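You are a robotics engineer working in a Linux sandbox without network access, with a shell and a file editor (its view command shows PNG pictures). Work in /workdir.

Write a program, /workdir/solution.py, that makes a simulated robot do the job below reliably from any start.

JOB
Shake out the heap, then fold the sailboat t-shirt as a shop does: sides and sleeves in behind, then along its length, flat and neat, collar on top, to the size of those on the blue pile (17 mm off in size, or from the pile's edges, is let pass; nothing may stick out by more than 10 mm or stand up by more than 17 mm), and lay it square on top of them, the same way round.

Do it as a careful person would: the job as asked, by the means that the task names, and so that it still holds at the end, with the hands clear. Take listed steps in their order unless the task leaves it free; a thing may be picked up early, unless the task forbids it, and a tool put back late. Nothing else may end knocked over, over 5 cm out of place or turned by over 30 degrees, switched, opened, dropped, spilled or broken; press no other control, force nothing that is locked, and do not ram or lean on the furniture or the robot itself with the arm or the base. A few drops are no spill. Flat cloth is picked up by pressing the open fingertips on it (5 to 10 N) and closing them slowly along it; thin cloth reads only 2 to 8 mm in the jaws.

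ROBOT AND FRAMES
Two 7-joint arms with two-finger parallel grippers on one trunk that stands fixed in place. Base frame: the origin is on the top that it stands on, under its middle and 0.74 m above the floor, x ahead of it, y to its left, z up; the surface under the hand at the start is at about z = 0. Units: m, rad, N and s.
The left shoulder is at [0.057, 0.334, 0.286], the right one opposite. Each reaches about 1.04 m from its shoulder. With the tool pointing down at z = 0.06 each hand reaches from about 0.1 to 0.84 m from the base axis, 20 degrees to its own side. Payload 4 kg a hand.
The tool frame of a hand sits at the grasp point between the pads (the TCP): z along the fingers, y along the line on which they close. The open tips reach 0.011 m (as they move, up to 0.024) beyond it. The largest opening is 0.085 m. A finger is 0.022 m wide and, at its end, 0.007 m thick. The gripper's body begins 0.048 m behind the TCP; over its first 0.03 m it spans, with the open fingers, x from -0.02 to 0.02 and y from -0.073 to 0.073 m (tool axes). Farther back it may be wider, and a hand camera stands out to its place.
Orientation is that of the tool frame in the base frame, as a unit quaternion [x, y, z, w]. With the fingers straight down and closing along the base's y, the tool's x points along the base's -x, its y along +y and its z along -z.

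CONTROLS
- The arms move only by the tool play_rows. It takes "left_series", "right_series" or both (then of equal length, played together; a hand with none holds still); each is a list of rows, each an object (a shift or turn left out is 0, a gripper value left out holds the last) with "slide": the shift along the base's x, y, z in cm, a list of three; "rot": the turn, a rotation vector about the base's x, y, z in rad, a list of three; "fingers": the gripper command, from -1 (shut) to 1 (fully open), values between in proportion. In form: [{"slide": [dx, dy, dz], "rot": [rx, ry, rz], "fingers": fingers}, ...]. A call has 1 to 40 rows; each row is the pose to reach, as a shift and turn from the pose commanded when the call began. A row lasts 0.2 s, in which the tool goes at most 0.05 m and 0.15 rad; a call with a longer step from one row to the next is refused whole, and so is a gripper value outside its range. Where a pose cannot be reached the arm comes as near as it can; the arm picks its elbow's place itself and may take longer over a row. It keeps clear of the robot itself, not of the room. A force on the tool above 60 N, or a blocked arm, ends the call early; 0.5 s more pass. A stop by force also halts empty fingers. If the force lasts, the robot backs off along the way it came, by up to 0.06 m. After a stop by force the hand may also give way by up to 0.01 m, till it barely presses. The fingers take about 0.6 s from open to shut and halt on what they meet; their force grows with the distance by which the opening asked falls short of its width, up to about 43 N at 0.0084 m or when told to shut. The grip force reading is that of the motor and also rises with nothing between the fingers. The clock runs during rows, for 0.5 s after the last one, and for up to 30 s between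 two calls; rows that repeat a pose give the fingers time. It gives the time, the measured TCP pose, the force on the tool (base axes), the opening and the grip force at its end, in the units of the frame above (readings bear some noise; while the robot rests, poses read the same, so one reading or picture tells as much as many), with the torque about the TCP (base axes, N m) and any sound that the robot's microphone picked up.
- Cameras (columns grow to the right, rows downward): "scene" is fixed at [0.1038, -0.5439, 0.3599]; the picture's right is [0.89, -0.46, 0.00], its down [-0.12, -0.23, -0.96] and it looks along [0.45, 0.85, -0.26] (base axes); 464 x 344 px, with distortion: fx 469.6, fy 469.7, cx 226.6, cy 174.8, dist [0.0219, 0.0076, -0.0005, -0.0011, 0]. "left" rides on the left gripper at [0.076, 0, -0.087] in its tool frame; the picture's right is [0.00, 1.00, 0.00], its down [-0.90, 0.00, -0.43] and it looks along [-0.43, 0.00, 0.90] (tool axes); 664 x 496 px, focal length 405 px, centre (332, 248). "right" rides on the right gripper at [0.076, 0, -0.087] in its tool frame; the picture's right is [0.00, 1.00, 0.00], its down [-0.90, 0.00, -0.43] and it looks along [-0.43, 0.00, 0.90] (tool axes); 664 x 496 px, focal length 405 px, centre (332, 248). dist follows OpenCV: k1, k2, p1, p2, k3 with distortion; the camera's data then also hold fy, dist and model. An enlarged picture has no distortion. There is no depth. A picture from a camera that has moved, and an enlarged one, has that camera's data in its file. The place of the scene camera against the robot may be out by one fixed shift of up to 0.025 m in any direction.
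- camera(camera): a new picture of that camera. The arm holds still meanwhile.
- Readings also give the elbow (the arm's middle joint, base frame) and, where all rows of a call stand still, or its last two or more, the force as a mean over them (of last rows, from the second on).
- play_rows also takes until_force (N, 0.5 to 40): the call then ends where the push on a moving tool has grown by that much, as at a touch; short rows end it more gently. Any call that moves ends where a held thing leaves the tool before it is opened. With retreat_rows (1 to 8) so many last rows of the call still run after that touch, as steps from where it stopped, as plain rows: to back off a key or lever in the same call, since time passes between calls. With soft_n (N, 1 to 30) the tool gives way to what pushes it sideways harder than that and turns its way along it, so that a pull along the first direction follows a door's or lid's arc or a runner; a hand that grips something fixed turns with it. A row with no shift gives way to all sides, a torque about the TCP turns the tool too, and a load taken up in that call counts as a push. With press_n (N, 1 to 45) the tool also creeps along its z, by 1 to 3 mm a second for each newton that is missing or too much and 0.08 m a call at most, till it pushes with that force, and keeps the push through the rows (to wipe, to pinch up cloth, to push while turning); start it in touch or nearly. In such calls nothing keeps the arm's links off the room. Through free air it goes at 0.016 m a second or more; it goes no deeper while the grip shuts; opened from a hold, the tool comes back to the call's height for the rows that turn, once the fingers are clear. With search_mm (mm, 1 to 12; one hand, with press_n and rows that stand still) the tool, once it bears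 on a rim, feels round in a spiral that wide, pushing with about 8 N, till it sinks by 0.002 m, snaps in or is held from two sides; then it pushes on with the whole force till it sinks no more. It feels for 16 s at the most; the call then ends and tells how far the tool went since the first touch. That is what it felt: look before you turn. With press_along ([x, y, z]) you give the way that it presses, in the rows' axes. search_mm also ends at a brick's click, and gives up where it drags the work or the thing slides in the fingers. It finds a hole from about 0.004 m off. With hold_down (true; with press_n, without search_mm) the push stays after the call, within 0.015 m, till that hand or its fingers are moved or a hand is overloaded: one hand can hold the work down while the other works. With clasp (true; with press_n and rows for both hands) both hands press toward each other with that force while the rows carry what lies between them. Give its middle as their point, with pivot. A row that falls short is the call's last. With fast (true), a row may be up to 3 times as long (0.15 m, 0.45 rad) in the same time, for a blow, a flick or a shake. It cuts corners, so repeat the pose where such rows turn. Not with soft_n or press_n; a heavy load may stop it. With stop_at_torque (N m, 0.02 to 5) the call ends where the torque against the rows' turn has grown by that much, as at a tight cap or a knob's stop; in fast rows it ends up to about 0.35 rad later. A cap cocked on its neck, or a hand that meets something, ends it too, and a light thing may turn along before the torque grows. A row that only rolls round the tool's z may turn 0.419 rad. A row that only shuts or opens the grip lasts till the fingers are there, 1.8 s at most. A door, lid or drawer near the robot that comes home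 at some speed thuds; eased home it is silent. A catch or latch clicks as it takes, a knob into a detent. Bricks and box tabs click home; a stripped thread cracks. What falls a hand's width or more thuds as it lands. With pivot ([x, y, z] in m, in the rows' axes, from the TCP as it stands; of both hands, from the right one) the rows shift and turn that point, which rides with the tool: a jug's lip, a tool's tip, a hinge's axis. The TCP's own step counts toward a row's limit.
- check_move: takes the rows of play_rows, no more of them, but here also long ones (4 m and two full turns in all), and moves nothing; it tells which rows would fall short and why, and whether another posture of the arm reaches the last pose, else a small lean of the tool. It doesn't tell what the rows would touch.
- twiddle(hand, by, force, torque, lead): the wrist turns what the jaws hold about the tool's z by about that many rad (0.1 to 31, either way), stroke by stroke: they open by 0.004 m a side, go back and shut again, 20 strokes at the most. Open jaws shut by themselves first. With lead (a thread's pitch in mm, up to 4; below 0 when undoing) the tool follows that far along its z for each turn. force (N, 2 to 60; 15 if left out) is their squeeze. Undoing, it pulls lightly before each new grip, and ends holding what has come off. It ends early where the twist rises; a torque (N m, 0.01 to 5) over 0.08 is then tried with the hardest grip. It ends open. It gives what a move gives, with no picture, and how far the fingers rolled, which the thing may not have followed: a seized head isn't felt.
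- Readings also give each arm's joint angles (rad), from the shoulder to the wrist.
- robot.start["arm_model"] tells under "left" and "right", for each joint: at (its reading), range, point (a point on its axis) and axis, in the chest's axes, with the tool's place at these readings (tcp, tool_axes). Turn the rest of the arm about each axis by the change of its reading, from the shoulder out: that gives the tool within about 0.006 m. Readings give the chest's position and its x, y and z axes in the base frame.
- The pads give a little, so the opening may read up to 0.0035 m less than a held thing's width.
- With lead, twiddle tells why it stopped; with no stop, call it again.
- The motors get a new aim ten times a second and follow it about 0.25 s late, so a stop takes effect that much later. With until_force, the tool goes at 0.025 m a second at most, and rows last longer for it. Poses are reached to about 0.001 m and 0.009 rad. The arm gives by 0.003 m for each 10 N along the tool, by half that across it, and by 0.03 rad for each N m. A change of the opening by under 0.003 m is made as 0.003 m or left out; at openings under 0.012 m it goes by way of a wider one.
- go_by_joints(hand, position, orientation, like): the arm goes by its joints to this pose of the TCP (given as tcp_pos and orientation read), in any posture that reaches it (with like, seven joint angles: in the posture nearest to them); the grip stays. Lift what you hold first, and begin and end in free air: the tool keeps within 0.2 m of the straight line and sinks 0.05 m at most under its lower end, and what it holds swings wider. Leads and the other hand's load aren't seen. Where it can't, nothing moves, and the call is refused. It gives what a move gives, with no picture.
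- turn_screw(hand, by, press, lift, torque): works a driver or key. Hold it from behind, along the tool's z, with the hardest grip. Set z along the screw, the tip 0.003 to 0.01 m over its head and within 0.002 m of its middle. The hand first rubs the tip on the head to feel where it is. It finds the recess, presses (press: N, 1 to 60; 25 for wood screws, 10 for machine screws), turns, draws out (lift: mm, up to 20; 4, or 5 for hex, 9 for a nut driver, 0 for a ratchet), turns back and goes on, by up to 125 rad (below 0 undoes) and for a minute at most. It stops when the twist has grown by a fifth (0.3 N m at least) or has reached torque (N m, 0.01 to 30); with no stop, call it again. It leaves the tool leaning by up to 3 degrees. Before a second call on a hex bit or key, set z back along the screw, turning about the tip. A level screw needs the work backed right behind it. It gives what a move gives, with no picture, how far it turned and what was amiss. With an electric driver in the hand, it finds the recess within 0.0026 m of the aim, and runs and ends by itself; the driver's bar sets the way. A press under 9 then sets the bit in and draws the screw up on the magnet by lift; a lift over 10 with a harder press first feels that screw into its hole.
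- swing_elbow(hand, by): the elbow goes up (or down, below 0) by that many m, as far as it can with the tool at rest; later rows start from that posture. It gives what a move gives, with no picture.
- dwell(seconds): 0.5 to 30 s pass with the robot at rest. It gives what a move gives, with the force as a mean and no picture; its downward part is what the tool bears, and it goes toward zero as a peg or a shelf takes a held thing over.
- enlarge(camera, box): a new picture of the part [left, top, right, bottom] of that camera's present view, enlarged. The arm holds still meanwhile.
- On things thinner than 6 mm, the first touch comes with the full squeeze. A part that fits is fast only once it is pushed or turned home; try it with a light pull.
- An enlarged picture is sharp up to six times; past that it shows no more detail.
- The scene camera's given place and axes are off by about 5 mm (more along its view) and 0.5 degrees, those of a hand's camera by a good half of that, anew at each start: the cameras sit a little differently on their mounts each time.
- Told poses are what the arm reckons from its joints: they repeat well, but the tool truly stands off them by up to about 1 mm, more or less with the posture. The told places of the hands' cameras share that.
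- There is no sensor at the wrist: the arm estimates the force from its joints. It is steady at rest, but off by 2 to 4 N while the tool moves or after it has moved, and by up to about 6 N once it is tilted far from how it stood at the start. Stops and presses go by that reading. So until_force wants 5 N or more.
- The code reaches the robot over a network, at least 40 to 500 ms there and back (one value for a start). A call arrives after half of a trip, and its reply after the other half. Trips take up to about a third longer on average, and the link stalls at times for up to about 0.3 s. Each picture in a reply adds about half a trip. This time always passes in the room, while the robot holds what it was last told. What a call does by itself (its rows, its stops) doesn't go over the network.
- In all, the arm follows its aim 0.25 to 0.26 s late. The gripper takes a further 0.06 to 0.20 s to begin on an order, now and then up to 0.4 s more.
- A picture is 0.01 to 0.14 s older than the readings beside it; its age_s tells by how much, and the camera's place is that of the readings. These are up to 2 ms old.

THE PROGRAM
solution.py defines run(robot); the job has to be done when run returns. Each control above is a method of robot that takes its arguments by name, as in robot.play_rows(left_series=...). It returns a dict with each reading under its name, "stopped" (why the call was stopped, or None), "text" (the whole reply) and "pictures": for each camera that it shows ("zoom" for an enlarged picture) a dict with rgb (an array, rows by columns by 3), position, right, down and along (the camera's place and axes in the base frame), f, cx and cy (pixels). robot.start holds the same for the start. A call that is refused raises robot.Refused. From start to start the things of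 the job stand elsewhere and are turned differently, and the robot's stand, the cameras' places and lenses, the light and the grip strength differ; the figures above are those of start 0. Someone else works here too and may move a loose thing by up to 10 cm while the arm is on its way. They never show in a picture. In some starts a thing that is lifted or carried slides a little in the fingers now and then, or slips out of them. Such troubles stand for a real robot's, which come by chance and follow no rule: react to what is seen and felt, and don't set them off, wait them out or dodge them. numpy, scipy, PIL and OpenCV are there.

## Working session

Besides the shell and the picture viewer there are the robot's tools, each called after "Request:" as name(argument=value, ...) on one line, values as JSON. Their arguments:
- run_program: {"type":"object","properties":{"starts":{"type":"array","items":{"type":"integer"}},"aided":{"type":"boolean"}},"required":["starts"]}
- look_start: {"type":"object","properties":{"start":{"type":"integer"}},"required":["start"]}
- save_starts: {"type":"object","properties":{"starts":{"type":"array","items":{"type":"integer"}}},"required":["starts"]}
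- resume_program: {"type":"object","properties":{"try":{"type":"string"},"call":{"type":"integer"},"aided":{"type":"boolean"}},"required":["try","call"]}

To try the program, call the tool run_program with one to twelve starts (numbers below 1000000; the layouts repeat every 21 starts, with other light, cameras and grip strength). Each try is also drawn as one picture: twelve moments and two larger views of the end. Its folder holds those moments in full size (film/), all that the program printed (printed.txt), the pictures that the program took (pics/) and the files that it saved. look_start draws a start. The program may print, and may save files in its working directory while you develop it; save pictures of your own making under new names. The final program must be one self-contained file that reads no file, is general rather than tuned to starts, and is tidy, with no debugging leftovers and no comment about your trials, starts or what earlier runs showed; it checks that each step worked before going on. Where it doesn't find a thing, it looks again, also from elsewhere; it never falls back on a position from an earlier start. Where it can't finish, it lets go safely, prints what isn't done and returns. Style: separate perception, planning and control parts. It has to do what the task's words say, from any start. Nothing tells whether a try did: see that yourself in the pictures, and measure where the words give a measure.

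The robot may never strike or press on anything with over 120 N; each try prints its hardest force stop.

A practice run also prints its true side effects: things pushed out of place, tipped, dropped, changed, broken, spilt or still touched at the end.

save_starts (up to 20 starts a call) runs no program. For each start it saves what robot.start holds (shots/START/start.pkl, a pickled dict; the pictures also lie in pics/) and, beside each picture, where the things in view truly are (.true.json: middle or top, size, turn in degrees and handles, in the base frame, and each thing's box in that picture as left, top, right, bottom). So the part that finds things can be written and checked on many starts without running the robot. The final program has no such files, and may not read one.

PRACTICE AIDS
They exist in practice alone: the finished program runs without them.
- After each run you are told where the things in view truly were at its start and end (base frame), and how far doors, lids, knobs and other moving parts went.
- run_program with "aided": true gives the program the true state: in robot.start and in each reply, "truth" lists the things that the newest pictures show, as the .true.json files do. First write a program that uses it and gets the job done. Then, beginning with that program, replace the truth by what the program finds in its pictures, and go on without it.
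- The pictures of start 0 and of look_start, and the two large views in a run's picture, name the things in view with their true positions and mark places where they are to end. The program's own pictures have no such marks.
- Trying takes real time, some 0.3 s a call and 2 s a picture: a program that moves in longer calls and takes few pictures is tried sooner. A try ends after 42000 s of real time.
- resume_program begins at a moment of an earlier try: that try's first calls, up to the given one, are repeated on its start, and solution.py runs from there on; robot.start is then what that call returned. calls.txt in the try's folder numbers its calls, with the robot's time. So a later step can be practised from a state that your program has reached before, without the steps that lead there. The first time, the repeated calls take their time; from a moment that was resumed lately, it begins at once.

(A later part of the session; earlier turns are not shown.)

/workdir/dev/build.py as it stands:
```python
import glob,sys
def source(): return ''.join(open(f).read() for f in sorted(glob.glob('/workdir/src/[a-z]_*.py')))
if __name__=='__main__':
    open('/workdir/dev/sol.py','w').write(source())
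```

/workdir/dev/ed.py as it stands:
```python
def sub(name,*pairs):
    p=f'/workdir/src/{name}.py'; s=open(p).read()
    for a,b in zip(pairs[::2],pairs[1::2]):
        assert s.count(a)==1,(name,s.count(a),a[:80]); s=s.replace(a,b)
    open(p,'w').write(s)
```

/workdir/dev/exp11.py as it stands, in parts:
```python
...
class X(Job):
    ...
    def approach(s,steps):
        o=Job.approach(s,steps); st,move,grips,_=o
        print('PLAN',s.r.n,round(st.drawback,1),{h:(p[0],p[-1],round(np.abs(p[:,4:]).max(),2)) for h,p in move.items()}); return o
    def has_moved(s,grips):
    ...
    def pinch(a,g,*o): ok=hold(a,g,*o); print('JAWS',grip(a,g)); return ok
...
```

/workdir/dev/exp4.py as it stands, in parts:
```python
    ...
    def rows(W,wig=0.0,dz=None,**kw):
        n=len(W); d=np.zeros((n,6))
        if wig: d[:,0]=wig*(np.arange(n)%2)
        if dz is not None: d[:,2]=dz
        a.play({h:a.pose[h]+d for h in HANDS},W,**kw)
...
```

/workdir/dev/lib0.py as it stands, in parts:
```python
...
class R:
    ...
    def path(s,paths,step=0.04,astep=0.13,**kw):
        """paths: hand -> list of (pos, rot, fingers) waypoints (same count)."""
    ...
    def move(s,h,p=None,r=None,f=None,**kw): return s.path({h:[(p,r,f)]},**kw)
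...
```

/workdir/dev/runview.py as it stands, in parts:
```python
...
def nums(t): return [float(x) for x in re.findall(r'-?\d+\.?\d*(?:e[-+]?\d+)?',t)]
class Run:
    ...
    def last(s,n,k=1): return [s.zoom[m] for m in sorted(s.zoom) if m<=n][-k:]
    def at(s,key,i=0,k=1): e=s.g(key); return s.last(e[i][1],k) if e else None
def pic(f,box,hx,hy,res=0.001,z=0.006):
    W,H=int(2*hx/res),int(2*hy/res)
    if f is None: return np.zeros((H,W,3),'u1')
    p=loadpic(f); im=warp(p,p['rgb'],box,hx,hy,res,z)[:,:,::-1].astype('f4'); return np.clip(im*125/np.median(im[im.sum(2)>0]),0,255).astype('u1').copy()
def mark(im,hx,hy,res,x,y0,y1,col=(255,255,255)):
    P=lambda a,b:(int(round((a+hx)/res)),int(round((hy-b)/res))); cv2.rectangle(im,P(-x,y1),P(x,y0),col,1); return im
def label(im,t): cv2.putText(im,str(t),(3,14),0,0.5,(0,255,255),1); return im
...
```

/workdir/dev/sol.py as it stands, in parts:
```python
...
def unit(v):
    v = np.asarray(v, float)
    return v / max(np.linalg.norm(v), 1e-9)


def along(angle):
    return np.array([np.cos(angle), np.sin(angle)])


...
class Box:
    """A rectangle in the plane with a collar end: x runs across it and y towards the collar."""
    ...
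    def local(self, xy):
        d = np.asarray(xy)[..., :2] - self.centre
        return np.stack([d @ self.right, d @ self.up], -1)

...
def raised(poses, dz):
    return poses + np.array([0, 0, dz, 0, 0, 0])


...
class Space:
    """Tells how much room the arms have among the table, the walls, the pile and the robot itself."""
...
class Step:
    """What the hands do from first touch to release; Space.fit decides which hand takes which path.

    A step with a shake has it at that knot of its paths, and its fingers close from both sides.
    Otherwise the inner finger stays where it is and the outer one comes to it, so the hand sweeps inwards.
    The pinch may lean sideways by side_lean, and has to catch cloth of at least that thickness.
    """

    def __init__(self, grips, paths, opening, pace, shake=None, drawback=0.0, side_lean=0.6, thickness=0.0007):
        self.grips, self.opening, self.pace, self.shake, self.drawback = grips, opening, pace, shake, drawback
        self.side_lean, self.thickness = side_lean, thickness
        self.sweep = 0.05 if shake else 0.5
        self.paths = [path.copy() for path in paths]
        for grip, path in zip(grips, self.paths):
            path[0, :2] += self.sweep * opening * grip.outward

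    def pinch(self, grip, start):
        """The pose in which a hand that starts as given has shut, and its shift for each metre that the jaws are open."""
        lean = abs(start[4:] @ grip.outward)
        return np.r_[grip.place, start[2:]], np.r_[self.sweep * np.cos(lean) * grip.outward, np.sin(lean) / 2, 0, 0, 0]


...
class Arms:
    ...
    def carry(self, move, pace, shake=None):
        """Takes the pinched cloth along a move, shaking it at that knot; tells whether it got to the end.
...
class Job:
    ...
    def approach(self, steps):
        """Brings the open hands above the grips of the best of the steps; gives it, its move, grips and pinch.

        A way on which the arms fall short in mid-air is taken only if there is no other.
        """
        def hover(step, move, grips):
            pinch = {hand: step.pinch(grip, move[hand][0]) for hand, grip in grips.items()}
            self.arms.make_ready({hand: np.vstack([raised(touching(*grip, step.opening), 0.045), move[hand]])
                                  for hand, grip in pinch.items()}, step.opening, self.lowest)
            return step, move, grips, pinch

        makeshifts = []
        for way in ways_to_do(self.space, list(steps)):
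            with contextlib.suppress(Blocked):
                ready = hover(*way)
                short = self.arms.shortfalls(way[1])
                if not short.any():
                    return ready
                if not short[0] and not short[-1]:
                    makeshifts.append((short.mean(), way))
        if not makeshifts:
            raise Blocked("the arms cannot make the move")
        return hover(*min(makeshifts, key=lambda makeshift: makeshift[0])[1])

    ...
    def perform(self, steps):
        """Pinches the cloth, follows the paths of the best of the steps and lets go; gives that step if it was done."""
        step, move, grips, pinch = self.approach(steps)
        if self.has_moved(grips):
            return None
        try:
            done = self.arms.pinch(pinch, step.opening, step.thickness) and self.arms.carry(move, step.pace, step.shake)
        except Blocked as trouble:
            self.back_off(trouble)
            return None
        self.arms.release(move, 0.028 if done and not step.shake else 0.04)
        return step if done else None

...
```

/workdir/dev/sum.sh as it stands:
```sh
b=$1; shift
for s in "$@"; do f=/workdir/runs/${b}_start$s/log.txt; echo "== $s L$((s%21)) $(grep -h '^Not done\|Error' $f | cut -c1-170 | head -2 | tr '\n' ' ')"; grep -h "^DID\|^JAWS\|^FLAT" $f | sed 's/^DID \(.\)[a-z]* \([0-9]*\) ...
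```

```bash
cd /workdir/dev; cat > /tmp/e4.py <<'E'
from ed import sub
sub('d_plan','''    """What the hands do from first touch to release; Space.fit decides which hand takes which path.
''','''    """What the hands do from first touch to lifting off again; Space.fit decides which hand takes which path.
''','''        self.paths = [path.copy() for path in paths]
''','''        self.paths = [np.vstack([path, raised(path[-1], 0.05)]) for path in paths]
''')
sub('f_job','''        try:
            done = self.arms.pinch(pinch, step.opening, step.thickness) and self.arms.carry(move, step.pace, step.shake)
''','''        holding = {hand: path[:-1] for hand, path in move.items()}
        try:
            done = self.arms.pinch(pinch, step.opening, step.thickness) and self.arms.carry(holding, step.pace, step.shake)
''',
'''                if not short[0] and not short[-1]:
''','''                if not short[0] and not short[-2]:
''')
E
PYTHONPATH=. python /tmp/e4.py && python build.py; sed -i 's/(p\[0\],p\[-1\],/(p[0],p[-2],/' exp11.py; (for s in 318 320 323; do python t16.py exp11 $s; done > /tmp/a1.txt 2>&1 & for s in 321 334 316 324; do python t16.py exp11 $s; done > /tmp/a2.txt 2>&1; wait); cat /tmp/a1.txt /tmp/a2.txt
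```

```text
318 t 204 worst -0.001 cpu 28.6 ROOM 0 [0. 0.] heap 282 14 SITE [ 0.47 -0.11] 1.7453292519943295 The shirt lies folded on the pile. db 4.6 0.0 0.0 0.0 2.0 0 mock 0
320 t 301 worst -0.03 cpu 127.1 ROOM 2 [ 0.1  -0.05] heap 274 115 SITE [ 0.43 -0.16] 0.6981317007977318 The shirt lies folded on the pile. db 3.0 0.0 0.0 6.8 0.0 0 mock 26
323 t 212 worst 0.002 cpu 23.1 ROOM 0 [0. 0.] heap 239 14 SITE [ 0.43 -0.13] 6.1086523819801535 The shirt lies folded on the pile. db 3.0 0.0 1.8 0.0 0.0 0 mock 0
321 t 264 worst -0.004 cpu 51.1 ROOM 0 [0. 0.] heap 270 16 SITE [ 0.31 -0.1 ] 1.5707963267948966 The shirt lies folded on the pile. db 38.7 2.1 6.8 8.6 0.0 5 mock 0
334 t 208 worst -0.017 cpu 31.7 ROOM 0 [0. 0.] heap 268 18 SITE [ 0.39 -0.06] 0.6981317007977318 The shirt lies folded on the pile. db 3.4 0.0 1.8 1.8 0.0 5 mock 4
316 t 224 worst -0.011 cpu 34.1 ROOM 0 [0. 0.] heap 278 9 SITE [ 0.32 -0.11] 1.7453292519943295 The shirt lies folded on the pile. db 42.8 0.0 6.8 8.6 0.0 0 mock 4
324 t 205 worst 0.001 cpu 25.4 ROOM 0 [0. 0.] heap 287 14 SITE [ 0.4  -0.13] 6.1086523819801535 The shirt lies folded on the pile. db 2.6 0.0 0.0 0.0 0.0 0 mock 0
```

Request:
run_program(starts=[315,316,318,319,320,321,322,323,324,328,334,335], aided=true)

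```text
start 315: the program ran to its end; ended at 371 s after 237 calls; force stops 0; side effects: none; picture: runs/019_start315/film.png
truly, at the start (base frame, m): sailboat t-shirt middle [0.446, -0.018, 0.032], its own corners (two of the hem, then the upper outer ends) [[0.524, -0.003, 0.001], [0.453, -0.02, 0.001], [0.385, 0.074, 0.001], [0.51, -0.087, 0.001]], the middle of its top edge [0.36, -0.006, 0.005], 21% lying open; folded t-shirt middle [0.266, 0.206, 0.031], turned -165.0 degrees; folded t-shirt middle [0.278, 0.196, 0.01], turned -168.0 degrees
truly, at the end (base frame, m): sailboat t-shirt middle [0.258, 0.236, 0.055], its own corners (two of the hem, then the upper outer ends) [[0.304, 0.161, 0.058], [0.265, 0.143, 0.054], [0.222, 0.222, 0.05], [0.309, 0.25, 0.059]], the middle of its top edge [0.279, 0.123, 0.043], 27% lying open; folded t-shirt middle [0.27, 0.223, 0.01], turned -167.0 degrees

start 316: the program ran to its end; ended at 312 s after 193 calls; force stops 0; side effects: none; picture: runs/019_start316/film.png
truly, at the start (base frame, m): sailboat t-shirt middle [0.372, -0.062, 0.032], its own corners (two of the hem, then the upper outer ends) [[0.451, -0.067, 0.001], [0.378, -0.066, 0.001], [0.335, 0.042, 0.001], [0.417, -0.145, 0.001]], the middle of its top edge [0.292, -0.029, 0.005], 21% lying open; folded t-shirt middle [0.321, 0.262, 0.031], turned -176.0 degrees; folded t-shirt middle [0.328, 0.25, 0.01], turned -179.0 degrees
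truly, at the end (base frame, m): sailboat t-shirt middle [0.318, 0.278, 0.056], its own corners (two of the hem, then the upper outer ends) [[0.327, 0.198, 0.051], [0.263, 0.198, 0.058], [0.281, 0.257, 0.056], [0.373, 0.286, 0.063]], the middle of its top edge [0.32, 0.17, 0.043], 25% lying open; folded t-shirt middle [0.321, 0.263, 0.031], turned -176.0 degrees; folded t-shirt middle [0.328, 0.25, 0.01], turned -179.0 degrees

start 318: the program ran to its end; ended at 339 s after 200 calls; force stops 0; side effects: none; picture: runs/019_start318/film.png
truly, at the start (base frame, m): sailboat t-shirt middle [0.602, -0.077, 0.032], its own corners (two of the hem, then the upper outer ends) [[0.681, -0.073, 0.001], [0.609, -0.081, 0.001], [0.552, 0.021, 0.001], [0.657, -0.154, 0.001]], the middle of its top edge [0.518, -0.055, 0.005], 21% lying open; folded t-shirt middle [0.394, 0.252, 0.031], turned -166.0 degrees; folded t-shirt middle [0.406, 0.242, 0.01], turned -169.0 degrees
truly, at the end (base frame, m): sailboat t-shirt middle [0.387, 0.261, 0.055], its own corners (two of the hem, then the upper outer ends) [[0.413, 0.19, 0.053], [0.344, 0.186, 0.058], [0.352, 0.244, 0.059], [0.456, 0.271, 0.05]], the middle of its top edge [0.4, 0.15, 0.043], 27% lying open; folded t-shirt middle [0.409, 0.238, 0.031], turned -165.0 degrees; folded t-shirt middle [0.421, 0.228, 0.01], turned -166.0 degrees

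start 319: the program ran to its end; ended at 422 s after 241 calls; force stops 0; side effects: none; picture: runs/019_start319/film.png
truly, at the start (base frame, m): sailboat t-shirt middle [0.443, -0.03, 0.032], its own corners (two of the hem, then the upper outer ends) [[0.52, -0.009, 0.001], [0.45, -0.032, 0.001], [0.374, 0.056, 0.001], [0.513, -0.094, 0.001]], the middle of its top edge [0.356, -0.025, 0.005], 21% lying open; folded t-shirt middle [0.259, 0.216, 0.031], turned -169.0 degrees; folded t-shirt middle [0.272, 0.206, 0.01], turned -171.0 degrees
truly, at the end (base frame, m): sailboat t-shirt middle [0.248, 0.225, 0.055], its own corners (two of the hem, then the upper outer ends) [[0.277, 0.136, 0.052], [0.235, 0.132, 0.054], [0.184, 0.196, 0.058], [0.317, 0.227, 0.052]], the middle of its top edge [0.266, 0.119, 0.043], 27% lying open; folded t-shirt middle [0.26, 0.216, 0.031], turned -169.0 degrees; folded t-shirt middle [0.272, 0.206, 0.01], turned -171.0 degrees

start 320: the program ran to its end; ended at 647 s after 408 calls; force stops 1, the hardest at 60 N; side effects: none; picture: runs/019_start320/film.png
truly, at the start (base frame, m): sailboat t-shirt middle [0.294, -0.326, 0.032], its own corners (two of the hem, then the upper outer ends) [[0.344, -0.388, 0.001], [0.295, -0.334, 0.001], [0.346, -0.228, 0.001], [0.264, -0.415, 0.001]], the middle of its top edge [0.264, -0.245, 0.005], 21% lying open; folded t-shirt middle [0.256, -0.073, 0.031], turned 130.0 degrees; folded t-shirt middle [0.247, -0.078, 0.01], turned 128.0 degrees
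truly, at the end (base frame, m): sailboat t-shirt middle [0.567, -0.107, 0.005], its own corners (two of the hem, then the upper outer ends) [[0.41, -0.07, 0.005], [0.655, -0.261, 0.006], [0.569, -0.292, 0.008], [0.578, 0.01, -0.096]], the middle of its top edge [0.466, -0.073, 0.002], 39% lying open; folded t-shirt middle [0.256, -0.05, 0.031], turned 133.0 degrees; folded t-shirt middle [0.248, -0.053, 0.01], turned 131.0 degrees

start 321: the program ran to its end; ended at 350 s after 202 calls; force stops 0; side effects: none; picture: runs/019_start321/film.png
truly, at the start (base frame, m): sailboat t-shirt middle [0.361, -0.025, 0.032], its own corners (two of the hem, then the upper outer ends) [[0.441, -0.026, 0.001], [0.368, -0.029, 0.001], [0.319, 0.077, 0.001], [0.411, -0.106, 0.001]], the middle of its top edge [0.279, 0.003, 0.005], 20% lying open; folded t-shirt middle [0.257, 0.268, 0.031], turned 177.0 degrees; folded t-shirt middle [0.257, 0.258, 0.01], turned 174.0 degrees
truly, at the end (base frame, m): sailboat t-shirt middle [0.249, 0.27, 0.056], its own corners (two of the hem, then the upper outer ends) [[0.315, 0.213, 0.054], [0.194, 0.211, 0.057], [0.25, 0.252, 0.049], [0.273, 0.249, 0.061]], the middle of its top edge [0.232, 0.151, 0.041], 26% lying open; folded t-shirt middle [0.257, 0.268, 0.031], turned 177.0 degrees; folded t-shirt middle [0.257, 0.258, 0.01], turned 174.0 degrees

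start 322: the program ran to its end; ended at 252 s after 222 calls; force stops 0; side effects: none; picture: runs/019_start322/film.png
truly, at the start (base frame, m): sailboat t-shirt middle [0.598, -0.029, 0.032], its own corners (two of the hem, then the upper outer ends) [[0.677, -0.038, 0.001], [0.605, -0.033, 0.001], [0.566, 0.077, 0.001], [0.64, -0.114, 0.001]], the middle of its top edge [0.52, 0.008, 0.005], 21% lying open; folded t-shirt middle [0.345, 0.228, 0.031], turned 158.0 degrees; folded t-shirt middle [0.35, 0.219, 0.01], turned 155.0 degrees
truly, at the end (base frame, m): sailboat t-shirt middle [0.348, 0.223, 0.056], its own corners (two of the hem, then the upper outer ends) [[0.336, 0.132, 0.052], [0.292, 0.154, 0.052], [0.287, 0.226, 0.061], [0.427, 0.213, 0.06]], the middle of its top edge [0.303, 0.119, 0.039], 28% lying open; folded t-shirt middle [0.345, 0.228, 0.031], turned 158.0 degrees; folded t-shirt middle [0.35, 0.219, 0.01], turned 155.0 degrees

start 323: the program ran to its end; ended at 288 s after 214 calls; force stops 0; side effects: none; picture: runs/019_start323/film.png
truly, at the start (base frame, m): sailboat t-shirt middle [0.635, -0.042, 0.032], its own corners (two of the hem, then the upper outer ends) [[0.71, -0.067, 0.001], [0.64, -0.047, 0.001], [0.626, 0.069, 0.001], [0.657, -0.133, 0.001]], the middle of its top edge [0.566, 0.011, 0.005], 21% lying open; folded t-shirt middle [0.487, 0.206, 0.031], turned -179.0 degrees; folded t-shirt middle [0.491, 0.196, 0.01], turned 178.0 degrees
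truly, at the end (base frame, m): sailboat t-shirt middle [0.481, 0.212, 0.055], its own corners (two of the hem, then the upper outer ends) [[0.491, 0.114, 0.05], [0.448, 0.112, 0.055], [0.49, 0.207, 0.066], [0.525, 0.229, 0.05]], the middle of its top edge [0.473, 0.108, 0.049], 25% lying open; folded t-shirt middle [0.487, 0.205, 0.031], turned -179.0 degrees; folded t-shirt middle [0.49, 0.195, 0.01], turned 178.0 degrees

start 324: the program ran to its end; ended at 410 s after 212 calls; force stops 0; side effects: none; picture: runs/019_start324/film.png
truly, at the start (base frame, m): sailboat t-shirt middle [0.536, -0.044, 0.032], its own corners (two of the hem, then the upper outer ends) [[0.613, -0.027, 0.001], [0.543, -0.046, 0.001], [0.471, 0.046, 0.001], [0.602, -0.111, 0.001]], the middle of its top edge [0.449, -0.034, 0.005], 20% lying open; folded t-shirt middle [0.375, 0.197, 0.031], turned 176.0 degrees; folded t-shirt middle [0.374, 0.187, 0.01], turned 174.0 degrees
truly, at the end (base frame, m): sailboat t-shirt middle [0.363, 0.222, 0.054], its own corners (two of the hem, then the upper outer ends) [[0.373, 0.13, 0.052], [0.342, 0.141, 0.053], [0.324, 0.203, 0.051], [0.426, 0.218, 0.05]], the middle of its top edge [0.368, 0.109, 0.043], 26% lying open; folded t-shirt middle [0.365, 0.209, 0.031], turned 178.0 degrees; folded t-shirt middle [0.366, 0.202, 0.01], turned 175.0 degrees

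start 328: the program ran to its end; ended at 400 s after 230 calls; force stops 0; side effects: none; picture: runs/019_start328/film.png
truly, at the start (base frame, m): sailboat t-shirt middle [0.507, -0.057, 0.032], its own corners (two of the hem, then the upper outer ends) [[0.586, -0.067, 0.001], [0.513, -0.061, 0.001], [0.478, 0.05, 0.001], [0.546, -0.143, 0.001]], the middle of its top edge [0.429, -0.018, 0.005], 21% lying open; folded t-shirt middle [0.292, 0.247, 0.031], turned -165.0 degrees; folded t-shirt middle [0.304, 0.237, 0.01], turned -168.0 degrees
truly, at the end (base frame, m): sailboat t-shirt middle [0.289, 0.27, 0.056], its own corners (two of the hem, then the upper outer ends) [[0.328, 0.168, 0.059], [0.297, 0.163, 0.057], [0.282, 0.27, 0.059], [0.331, 0.294, 0.059]], the middle of its top edge [0.315, 0.18, 0.056], 26% lying open; folded t-shirt middle [0.291, 0.247, 0.031], turned -166.0 degrees; folded t-shirt middle [0.304, 0.237, 0.01], turned -168.0 degrees

start 334: the program ran to its end; ended at 350 s after 227 calls; force stops 0; side effects: none; picture: runs/019_start334/film.png
truly, at the start (base frame, m): sailboat t-shirt middle [0.478, 0.224, 0.032], its own corners (two of the hem, then the upper outer ends) [[0.535, 0.278, 0.001], [0.485, 0.226, 0.001], [0.376, 0.268, 0.001], [0.569, 0.2, 0.001]], the middle of its top edge [0.399, 0.188, 0.005], 21% lying open; folded t-shirt middle [0.21, 0.199, 0.031], turned -144.0 degrees; folded t-shirt middle [0.214, 0.19, 0.01], turned -147.0 degrees
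truly, at the end (base frame, m): sailboat t-shirt middle [0.211, 0.208, 0.055], its own corners (two of the hem, then the upper outer ends) [[0.278, 0.152, 0.052], [0.249, 0.132, 0.059], [0.174, 0.154, 0.058], [0.255, 0.23, 0.061]], the middle of its top edge [0.27, 0.118, 0.043], 24% lying open; folded t-shirt middle [0.228, 0.164, 0.031], turned -150.0 degrees; folded t-shirt middle [0.235, 0.16, 0.01], turned -151.0 degrees

start 335: the program ran to its end; ended at 451 s after 291 calls; force stops 0; side effects: none; picture: runs/019_start335/film.png
truly, at the start (base frame, m): sailboat t-shirt middle [0.343, -0.383, 0.032], its own corners (two of the hem, then the upper outer ends) [[0.406, -0.43, 0.001], [0.345, -0.39, 0.001], [0.368, -0.275, 0.001], [0.336, -0.477, 0.001]], the middle of its top edge [0.293, -0.312, 0.005], 20% lying open; folded t-shirt middle [0.368, -0.031, 0.031], turned 144.0 degrees; folded t-shirt middle [0.368, -0.047, 0.01], turned 141.0 degrees
truly, at the end (base frame, m): sailboat t-shirt middle [0.369, -0.018, 0.056], its own corners (two of the hem, then the upper outer ends) [[0.357, -0.119, 0.052], [0.314, -0.098, 0.052], [0.352, -0.015, 0.05], [0.409, -0.047, 0.061]], the middle of its top edge [0.312, -0.094, 0.057], 26% lying open; folded t-shirt middle [0.359, -0.04, 0.031], turned 148.0 degrees; folded t-shirt middle [0.354, -0.05, 0.01], turned 146.0 degrees
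```

```bash
cd /workdir; bash dev/sum.sh 019 315 316 318 319 320 321 322 323 324 328 334 335; grep -h "^Start\|^Back\|^MOVED\|^TUCK" runs/019*/log.txt | cut -c1-200
```

```text
== 315 L0 
 4.5 4.5 T83 |  3.3 2.1 T107 | flat=T  3.3 3.3 T134 |  2.7 2.4 T155 |  3.3 5.1 T176 |  7.2 8.1 T203 | 
PACKET [-0.004 -0.164] 0.013 0.184 0.221 STACK 212 [ 0.001 -0.004 -0.002 -0.005] 0.068 0.008 [] 
== 316 L1 
 6.7 4.8 T52 |  4.8 3.2 T74 | flat=T  6.7 2.3 T98 |  4.4 2.3 T117 |  2.7 2.3 T138 |  6.7 6.7 T166 | 
PACKET [-0.006 -0.169] 0.015 0.178 0.224 STACK 176 [-0.006 -0.    -0.012 -0.   ] 0.065 0.01 [] STACK 192 [-0.006 -0.    -0.012 -0.   ] 0.067 0.007 [] 
== 318 L3 
 6.0 6.4 T51 |  3.2 4.1 T70 | flat=T  3.6 2.8 T88 |  3.2 2.8 T105 |  4.3 2.4 T125 |  6.0 7.1 T152 |  6.4 5.6 T174 | 
PACKET [ 0.006 -0.175] 0.044 0.185 0.220 STACK 161 [ 0.024 -0.025 -0.003 -0.006] 0.062 0.017 STACK 182 [ 0.013 -0.005 -0.    -0.007] 0.063 0.014 [] STACK 199 [ 0.013 -0.005  0.    -0.007] 0.062 0.011 [] 
== 319 L4 Not done: the arms cannot make the move. 
 8.5 4.4 T51 |  6.0 6.0 T75 | flat=T  6.0 2.3 T93 |  2.1 0.0 F109 |  3.2 2.8 T127 |  2.8 2.3 T146 |  7.6 8.0 T180 | 
PACKET [ 0.001 -0.168] 0.079 0.185 0.228 STACK 189 [ 0.017 -0.016 -0.003 -0.   ] 0.067 0.011 [] 
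== 320 L5 Not done: the shirt would not lie flat. 
 6.1 8.1 T81 |  3.2 3.2 T109 | flat=T  4.1 2.9 T130 |  2.9 2.3 T153 |  1.7 2.3 T177 |  6.4 5.5 F213 |  5.2 6.7 T244 |  3.5 8.7 T279 |  4.3 6.1 T319 | F349 | F373 | 
PACKET [ 0.005 -0.159] -0.049 0.165 0.216 
== 321 L6 
 4.7 3.2 T52 |  4.7 3.2 T78 | flat=T  2.2 2.5 T105 |  6.5 3.2 T124 |  2.2 1.1 T144 |  6.5 2.2 T177 | 
PACKET [-0.006 -0.164] -0.114 0.193 0.234 STACK 185 [ 0.001  0.004  0.012 -0.005] 0.072 0.017 ['a part of it stands up'] STACK 201 [ 0.001  0.004  0.012 -0.003] 0.073 0.012 [] 
== 322 L7 Not done: the arms cannot make the move. 
 3.9 6.2 T49 |  2.7 3.1 T71 | flat=T  2.7 3.1 T87 |  2.7 3.1 T103 |  2.0 3.1 T122 |  7.4 6.2 T150 | 
PACKET [ 0.007 -0.17 ] -0.042 0.187 0.229 STACK 160 [ 0.003  0.004  0.011 -0.027] 0.064 0.018 
== 323 L8 Not done: the shirt is on the pile, but it is not the size of the pile and it is not square on the pile. 
 5.0 5.9 T56 |  2.6 6.3 T75 | flat=T  3.3 2.3 T92 |  2.3 2.3 T108 |  0.0 4.0 F139 |  3.3 3.3 T158 |  7.3 6.9 T185 | 
PACKET [ 0.007 -0.157] 0.005 0.180 0.209 STACK 195 [ 0.007 -0.011 -0.005 -0.013] 0.064 0.014 STACK 211 [ 0.011 -0.015  0.003 -0.021] 0.065 0.012 
== 324 L9 
 4.8 5.6 T69 |  3.2 2.4 T92 | flat=T  3.6 3.2 T110 |  2.8 2.4 T128 |  3.2 3.2 T148 |  6.9 7.1 T175 | 
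PACKET [ 0.    -0.172] -0.004 0.174 0.237 STACK 185 [-0.004  0.011 -0.007  0.003] 0.067 0.01 [] STACK 201 [-0.004  0.009 -0.009  0.004] 0.068 0.008 [] 
== 328 L13 Not done: the arms cannot make the move. 
 7.6 5.5 T51 |  2.8 3.7 T73 | flat=T  2.8 2.3 T91 |  2.8 4.4 T108 |  0.0 0.0 F128 |  2.8 3.7 T145 |  3.2 7.6 T173 | 
PACKET [-0.001 -0.151] -0.034 0.175 0.221 STACK 182 [-0.02   0.007 -0.006  0.006] 0.074 0.011 
== 334 L19 
 6.0 6.8 T50 |  3.9 3.6 T69 | flat=T  2.9 3.1 T88 |  3.6 3.1 T108 |  2.3 2.3 T125 |  5.7 2.9 T152 |  6.8 3.6 T175 |  7.3 2.3 T198 | 
PACKET [-0.005 -0.159] 0.019 0.174 0.226 STACK 161 [-0.019  0.008  0.003 -0.003] 0.074 0.013 STACK 183 [-0.016  0.     0.003 -0.005] 0.074 0.013 [] STACK 208 [-0.013 -0.002  0.002 -0.009] 0.074 0.015 [] STACK 226 [-0.013 -0.002 -0.    -0.01 ] 0.075 0.009 [] 
== 335 L20 Not done: the shirt is on the pile, but it is not the size of the pile and it is not square on the pile. 
 7.6 6.4 T84 |  7.2 6.0 T108 | flat=T  4.0 3.2 T133 |  4.0 2.4 T157 |  3.6 1.2 T178 |  7.6 7.2 T211 |  6.8 7.2 T239 | 
PACKET [-0.012 -0.161] 0.292 0.183 0.209 STACK 223 [ 0.007 -0.     0.004 -0.023] 0.061 0.013 STACK 252 [ 0.006  0.007 -0.008 -0.019] 0.066 0.012 STACK 273 [ 0.006  0.007 -0.009 -0.019] 0.065 0.008 
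Starting again: the shirt is not folded to the size of the pile.
Backing off: a move ended early (stopped in row 17 (right hand): the arm was blocked; the commanded pose is now the measured one).
Backing off: a move ended early (stopped in row 2 (left hand): the arm was blocked (hand on something outside); the commanded pose is now the measured one).
Backing off: a move ended early (stopped in row 2 (left hand): the force on the tool passed its limit at 60 N (the readings are from after the stop); the commanded pose is now the measured one).
```

```bash
cd /workdir/dev; cat > v6.py <<'E'
import sys
from runview import *
b=sys.argv[1]; R=[Run(f'{b}_start{s}') for s in sys.argv[2:]]; rows=[[],[],[]]
def planned(r,after,im,box,hx,hy,res):
    pl=[x for x in r.g('PLAN') if x[1]>=after][0][2]; v=[nums(t) for t in re.findall(r'array\(\[([^\]]*)\]',pl)]
    for p,c in zip((v[0],v[2]),((0,0,255),(0,255,0))):
        q=box.local(np.array(p[:2])); P=lambda a:(int((a[0]+hx)/res),int((hy-a[1])/res))
        d=box.local(box.centre+along(p[3]+np.pi/2))*0.024; cv2.line(im,P(q-d),P(q+d),c,1); cv2.circle(im,P(q+d),3,c,1); cv2.circle(im,P(q-d),3,c,1)
    return [x for x in r.g('JAWS') if x[1]>=after][0][2][5:]
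for r in R:
    res=0.0011; box=Box(r.body.at(0,0.0),r.body.angle,0,0); e=r.g('STRIP')[0]
    im=pic(r.at('STRIP')[0],box,0.13,0.25,res,0.008); t=planned(r,e[1],im,box,0.13,0.25,res); rows[0].append(label(im,f'{r.start} {t}'))
    rows[1].append(mark(pic(r.at('PACKET')[0],Box(r.body.at(0,-0.165),r.body.angle+np.pi,0,0),0.13,0.15,res,0.016),0.13,0.15,res,0.0945,-0.1145,0.1145))
    if r.g('STACK'):
        p=nums([x for x in r.g('PILE') if x[1]<r.g('STACK')[0][1]][-1][2]); pile=Box(p[1:3],p[3],0,0)
        rows[2].append(mark(pic(r.at('STACK',-1,2)[0],pile,0.13,0.15,res,0.059),0.13,0.15,res,0.0945,-0.1145,0.1145))
    else: rows[2].append(rows[1][-1]*0)
cv2.imwrite('/workdir/view/a.png',np.vstack([np.hstack(x) for x in rows]))
E
python v6.py 019 315 316 318 319 320 321; cp ../view/a.png ../view/b.png; python v6.py 019 322 323 324 328 334 335
```

```text
(no output)
```

View /workdir/view/b.png

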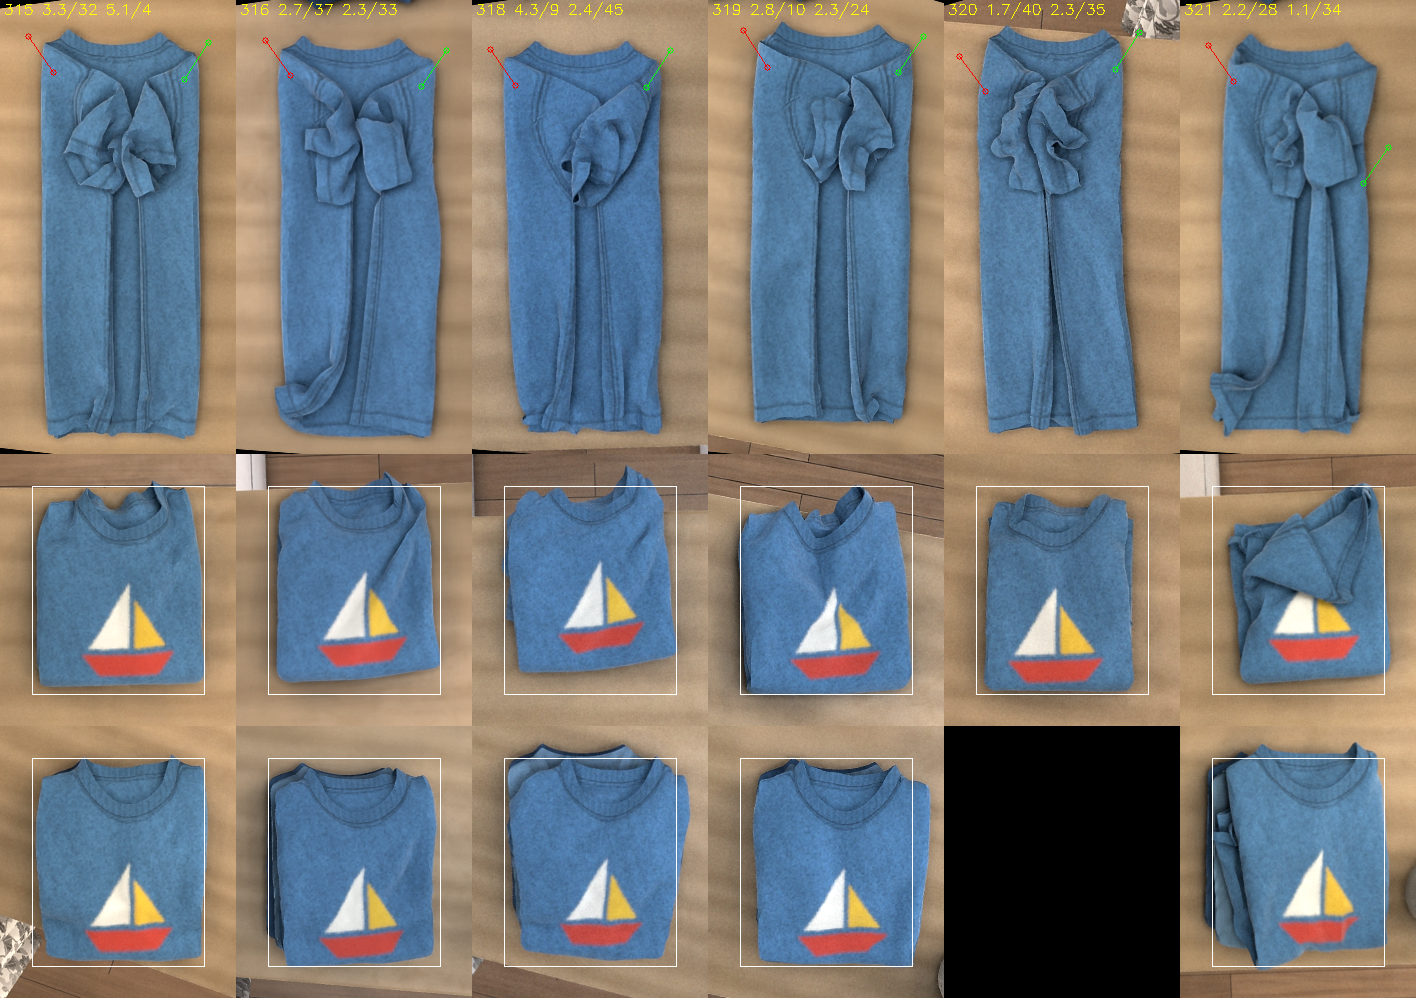

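View /workdir/view/a.png

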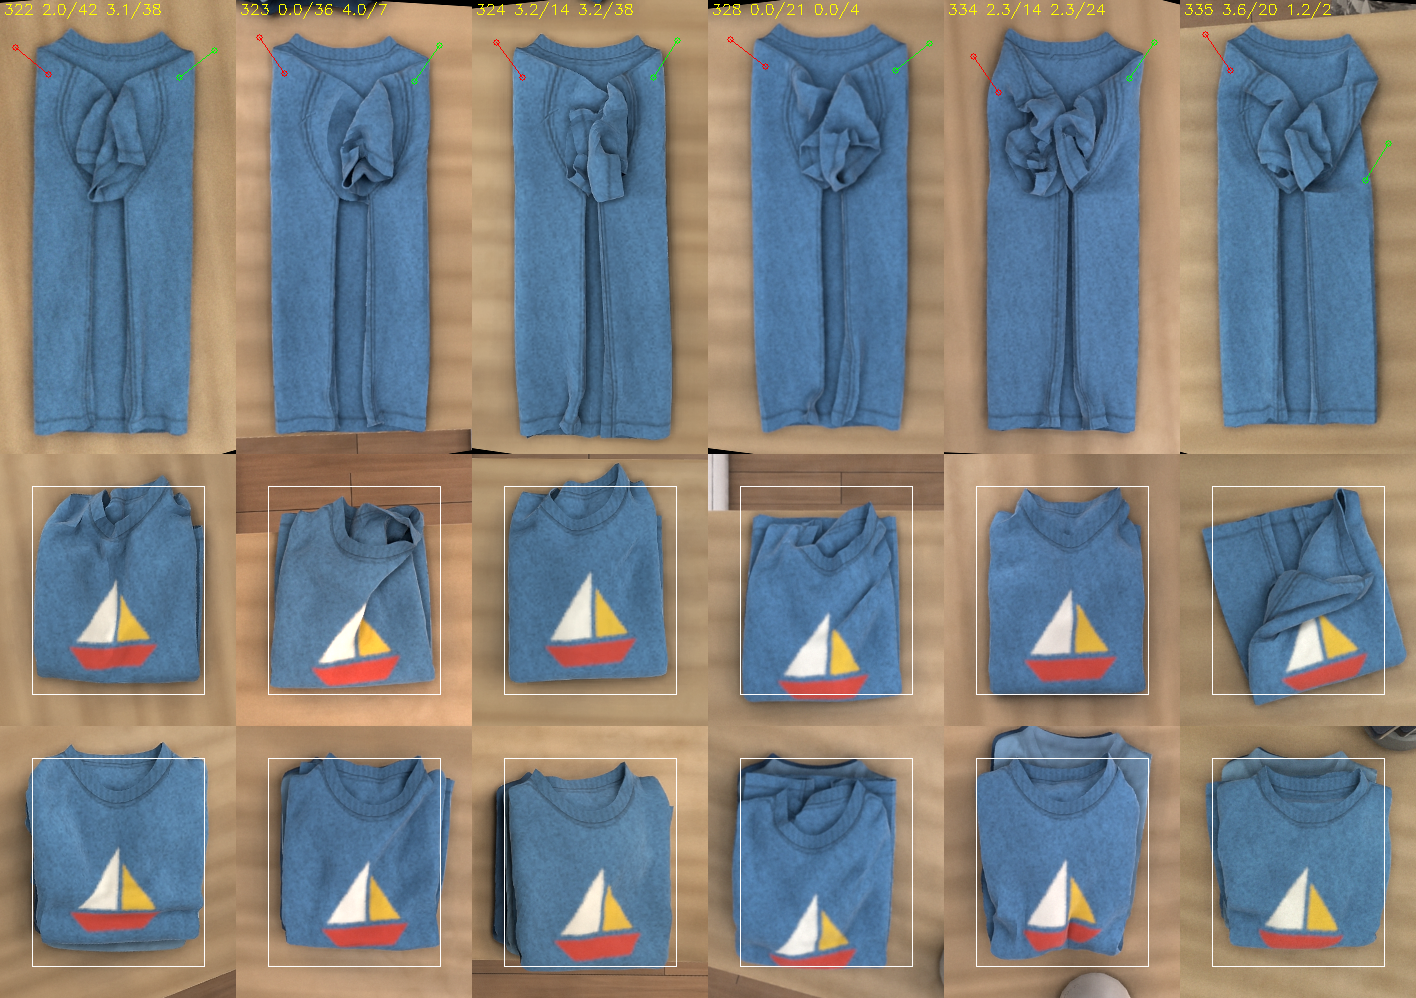

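```bash
cd /workdir/dev; grep -h "^LENGTH" ../src_v*/d_plan.py; python - <<'E'
from runview import *
for d in sorted(glob.glob('/workdir/runs/01[6789]_start*')):
    r=Run(os.path.basename(d))
    if not r.g('STRIP'): continue
    n=r.g('STRIP')[0][1]; m=r.g('PACKET')[0][1] if r.g('PACKET') else 1e9
    v=re.search(r"'L': (\{[^}]*\})",r.L[0]); P=[x for x in r.g('PLAN') if n<=x[1]<=m]
    if not P: continue
    p=[nums(t) for t in re.findall(r'array\(\[([^\]]*)\]',P[0][2])][::2]; axis=unit(np.array(p[0][:2])-p[1][:2])
    sk=np.arcsin(abs(along(p[0][3]+np.pi/2)@axis))
    print(r.name[:3],r.start,v.group(1).replace("'",'') if v else '','sk%.1f'%sk,'|',' ; '.join(re.sub(r'/\d+','',x[2][5:]) for x in r.g('JAWS') if n<=x[1]<=m),'|',np.round(nums(r.g('PACKET')[0][2])[2:],3) if m<1e9 else '')
E
```

```text
LENGTH_SKEW = 0.0
LENGTH = dict(skew=0.37, z=0.014, x=0.069, inset=0.024, lean=0.4, start_lean=0.1, opening=0.04)
LENGTH = dict(skew=0.6, z=0.014, x=0.072, inset=0.034, lean=0.4, start_lean=0.1, opening=0.048)
016 252  sk0.4 | 1.6 1.2 | 
016 254 {lean: 0.7} sk0.4 | 3.5 2.3 | [0.021 0.201 0.214]
016 255  sk0.3 | 1.9 0.0 ; 3.3 0.0 ; 4.4 0.0 | [-0.004  0.182  0.419]
016 256  sk0.5 | 2.9 0.0 ; 2.5 0.0 ; 2.9 2.9 | [0.139 0.197 0.218]
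016 259  sk0.7 | 3.2 0.0 ; 3.2 2.4 | [0.02  0.203 0.224]
016 260  sk0.8 | 1.6 0.0 ; 2.3 0.0 ; 2.9 0.0 | [-0.027  0.192  0.432]
016 261  sk0.8 | 2.6 0.0 ; 2.0 0.0 ; 2.3 0.0 | [-0.016  0.181  0.433]
016 263  sk0.4 | 2.5 2.5 | [0.042 0.195 0.217]
016 265  sk0.3 | 4.3 0.0 ; 3.2 0.0 ; 3.5 0.0 | [-0.019  0.196  0.435]
016 266 {skew: 0.0} sk0.1 | 33.3 0.0 ; 0.0 0.0 | 
016 270 {skew: 0.0} sk0.0 | 1.6 0.0 ; 1.6 0.0 ; 1.6 0.0 | [0.008 0.184 0.428]
017 273  sk0.4 | 3.2 2.7 | [0.073 0.192 0.228]
017 274 {z: 0.02} sk0.7 | 2.9 2.9 | [0.047 0.189 0.228]
017 276 {inset: 0.032, opening: 0.046} sk0.4 | 5.6 4.3 | [0.061 0.192 0.226]
017 277 {skew: 0.0} sk0.5 | 3.6 3.2 | [0.1   0.226 0.227]
017 280  sk0.7 | 2.4 4.8 | [-0.028  0.195  0.215]
017 281 {inset: 0.034, opening: 0.048, x: 0.072, skew: 0.6} sk0.7 | 4.4 4.4 | [0.005 0.184 0.234]
017 282 {start_lean: 0.0} sk0.7 | 2.4 2.4 | [0.036 0.199 0.229]
017 283  sk0.7 | 3.2 2.8 | 
017 287 {inset: 0.03, opening: 0.044} sk0.3 | 32.3 3.5 | [-0.463  0.204  0.207]
018 296  sk0.6 | 3.6 3.6 | [0.002 0.183 0.237]
018 299  sk0.5 | 2.5 1.9 | [-0.06   0.168  0.227]
018 300  sk0.7 | 1.6 1.9 | [-0.054  0.186  0.218]
018 302  sk0.6 | 2.7 2.7 | [0.035 0.177 0.222]
018 304  sk0.6 | 2.6 3.3 | [0.023 0.185 0.224]
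018 308  sk0.9 | 3.3 2.2 | [0.033 0.184 0.221]
018 309  sk0.6 | 4.0 4.4 | [0.031 0.185 0.222]
018 310  sk0.6 | 3.4 2.7 | [0.011 0.183 0.224]
018 311  sk0.7 | 3.2 2.4 | [-0.034  0.181  0.236]
018 313  sk0.7 | 4.0 4.0 | [0.067 0.192 0.23 ]
018 314  sk0.6 | 2.0 2.3 | [0.034 0.175 0.225]
019 315  sk0.7 | 3.3 5.1 | [0.014 0.185 0.222]
019 316  sk0.7 | 2.7 2.3 | [0.016 0.178 0.225]
019 318  sk0.6 | 4.3 2.4 | [0.044 0.185 0.22 ]
019 319  sk0.6 | 2.8 2.3 | [0.079 0.186 0.228]
019 320  sk0.5 | 1.7 2.3 | [-0.049  0.166  0.217]
019 321  sk1.2 | 2.2 1.1 | [-0.115  0.194  0.234]
019 322  sk0.9 | 2.0 3.1 | [-0.043  0.187  0.23 ]
019 323  sk0.7 | 0.0 4.0 ; 3.3 3.3 | [0.006 0.18  0.21 ]
019 324  sk0.6 | 3.2 3.2 | [-0.004  0.175  0.238]
019 328  sk0.9 | 0.0 0.0 ; 2.8 3.7 | [-0.034  0.176  0.222]
019 334  sk0.5 | 2.3 2.3 | [0.02  0.174 0.226]
019 335  sk1.2 | 3.6 1.2 | [0.293 0.184 0.21 ]
```

```bash
cd /workdir/dev; cat > v7.py <<'E'
import sys
from runview import *
b=sys.argv[1]; R=[Run(f'{b}_start{s}') for s in sys.argv[2:]]; rows=[[],[],[]]
res=0.0017;hx=0.245;hy=0.245
def draw(im,box,pl):
    v=[nums(t) for t in re.findall(r'array\(\[([^\]]*)\]',pl)]; P=lambda a:(int((a[0]+hx)/res),int((hy-a[1])/res))
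    for p,c in zip(v,((0,0,255),(0,160,255),(0,255,0),(255,255,0))):
        q=box.local(np.array(p[:2])); d=box.local(box.centre+along(p[3]+np.pi/2))*0.018; cv2.line(im,P(q-d),P(q+d),c,2)
        cv2.line(im,P(q),P(q+box.local(box.centre+np.array(p[4:6]))*0.06),(255,255,255),1)
for r in R:
    box=Box(r.body.centre,r.body.angle,0,0); n=r.g('BODY')[0][1]; m=r.g('STRIP')[0][1]
    P=[x for x in r.g('PLAN') if n<=x[1]<=m][-2:]; J=[x for x in r.g('JAWS') if n<=x[1]<=m][-2:]
    for k in(0,1):
        im=pic(r.last(P[k][1])[0],box,hx,hy,res,0.006); draw(im,box,P[k][2]); rows[k].append(label(im,f'{r.start} {J[k][2][5:]} d{P[k][2].split()[2]}'))
    rows[2].append(mark(pic(r.at('STRIP')[0],box,hx,hy,res,0.008),hx,hy,res,0.0945,-0.22,0.22))
cv2.imwrite('/workdir/view/a.png',np.vstack([np.hstack(x) for x in rows]))
E
python v7.py 019 320 321 335 334 316
```

```text
(no output)
```

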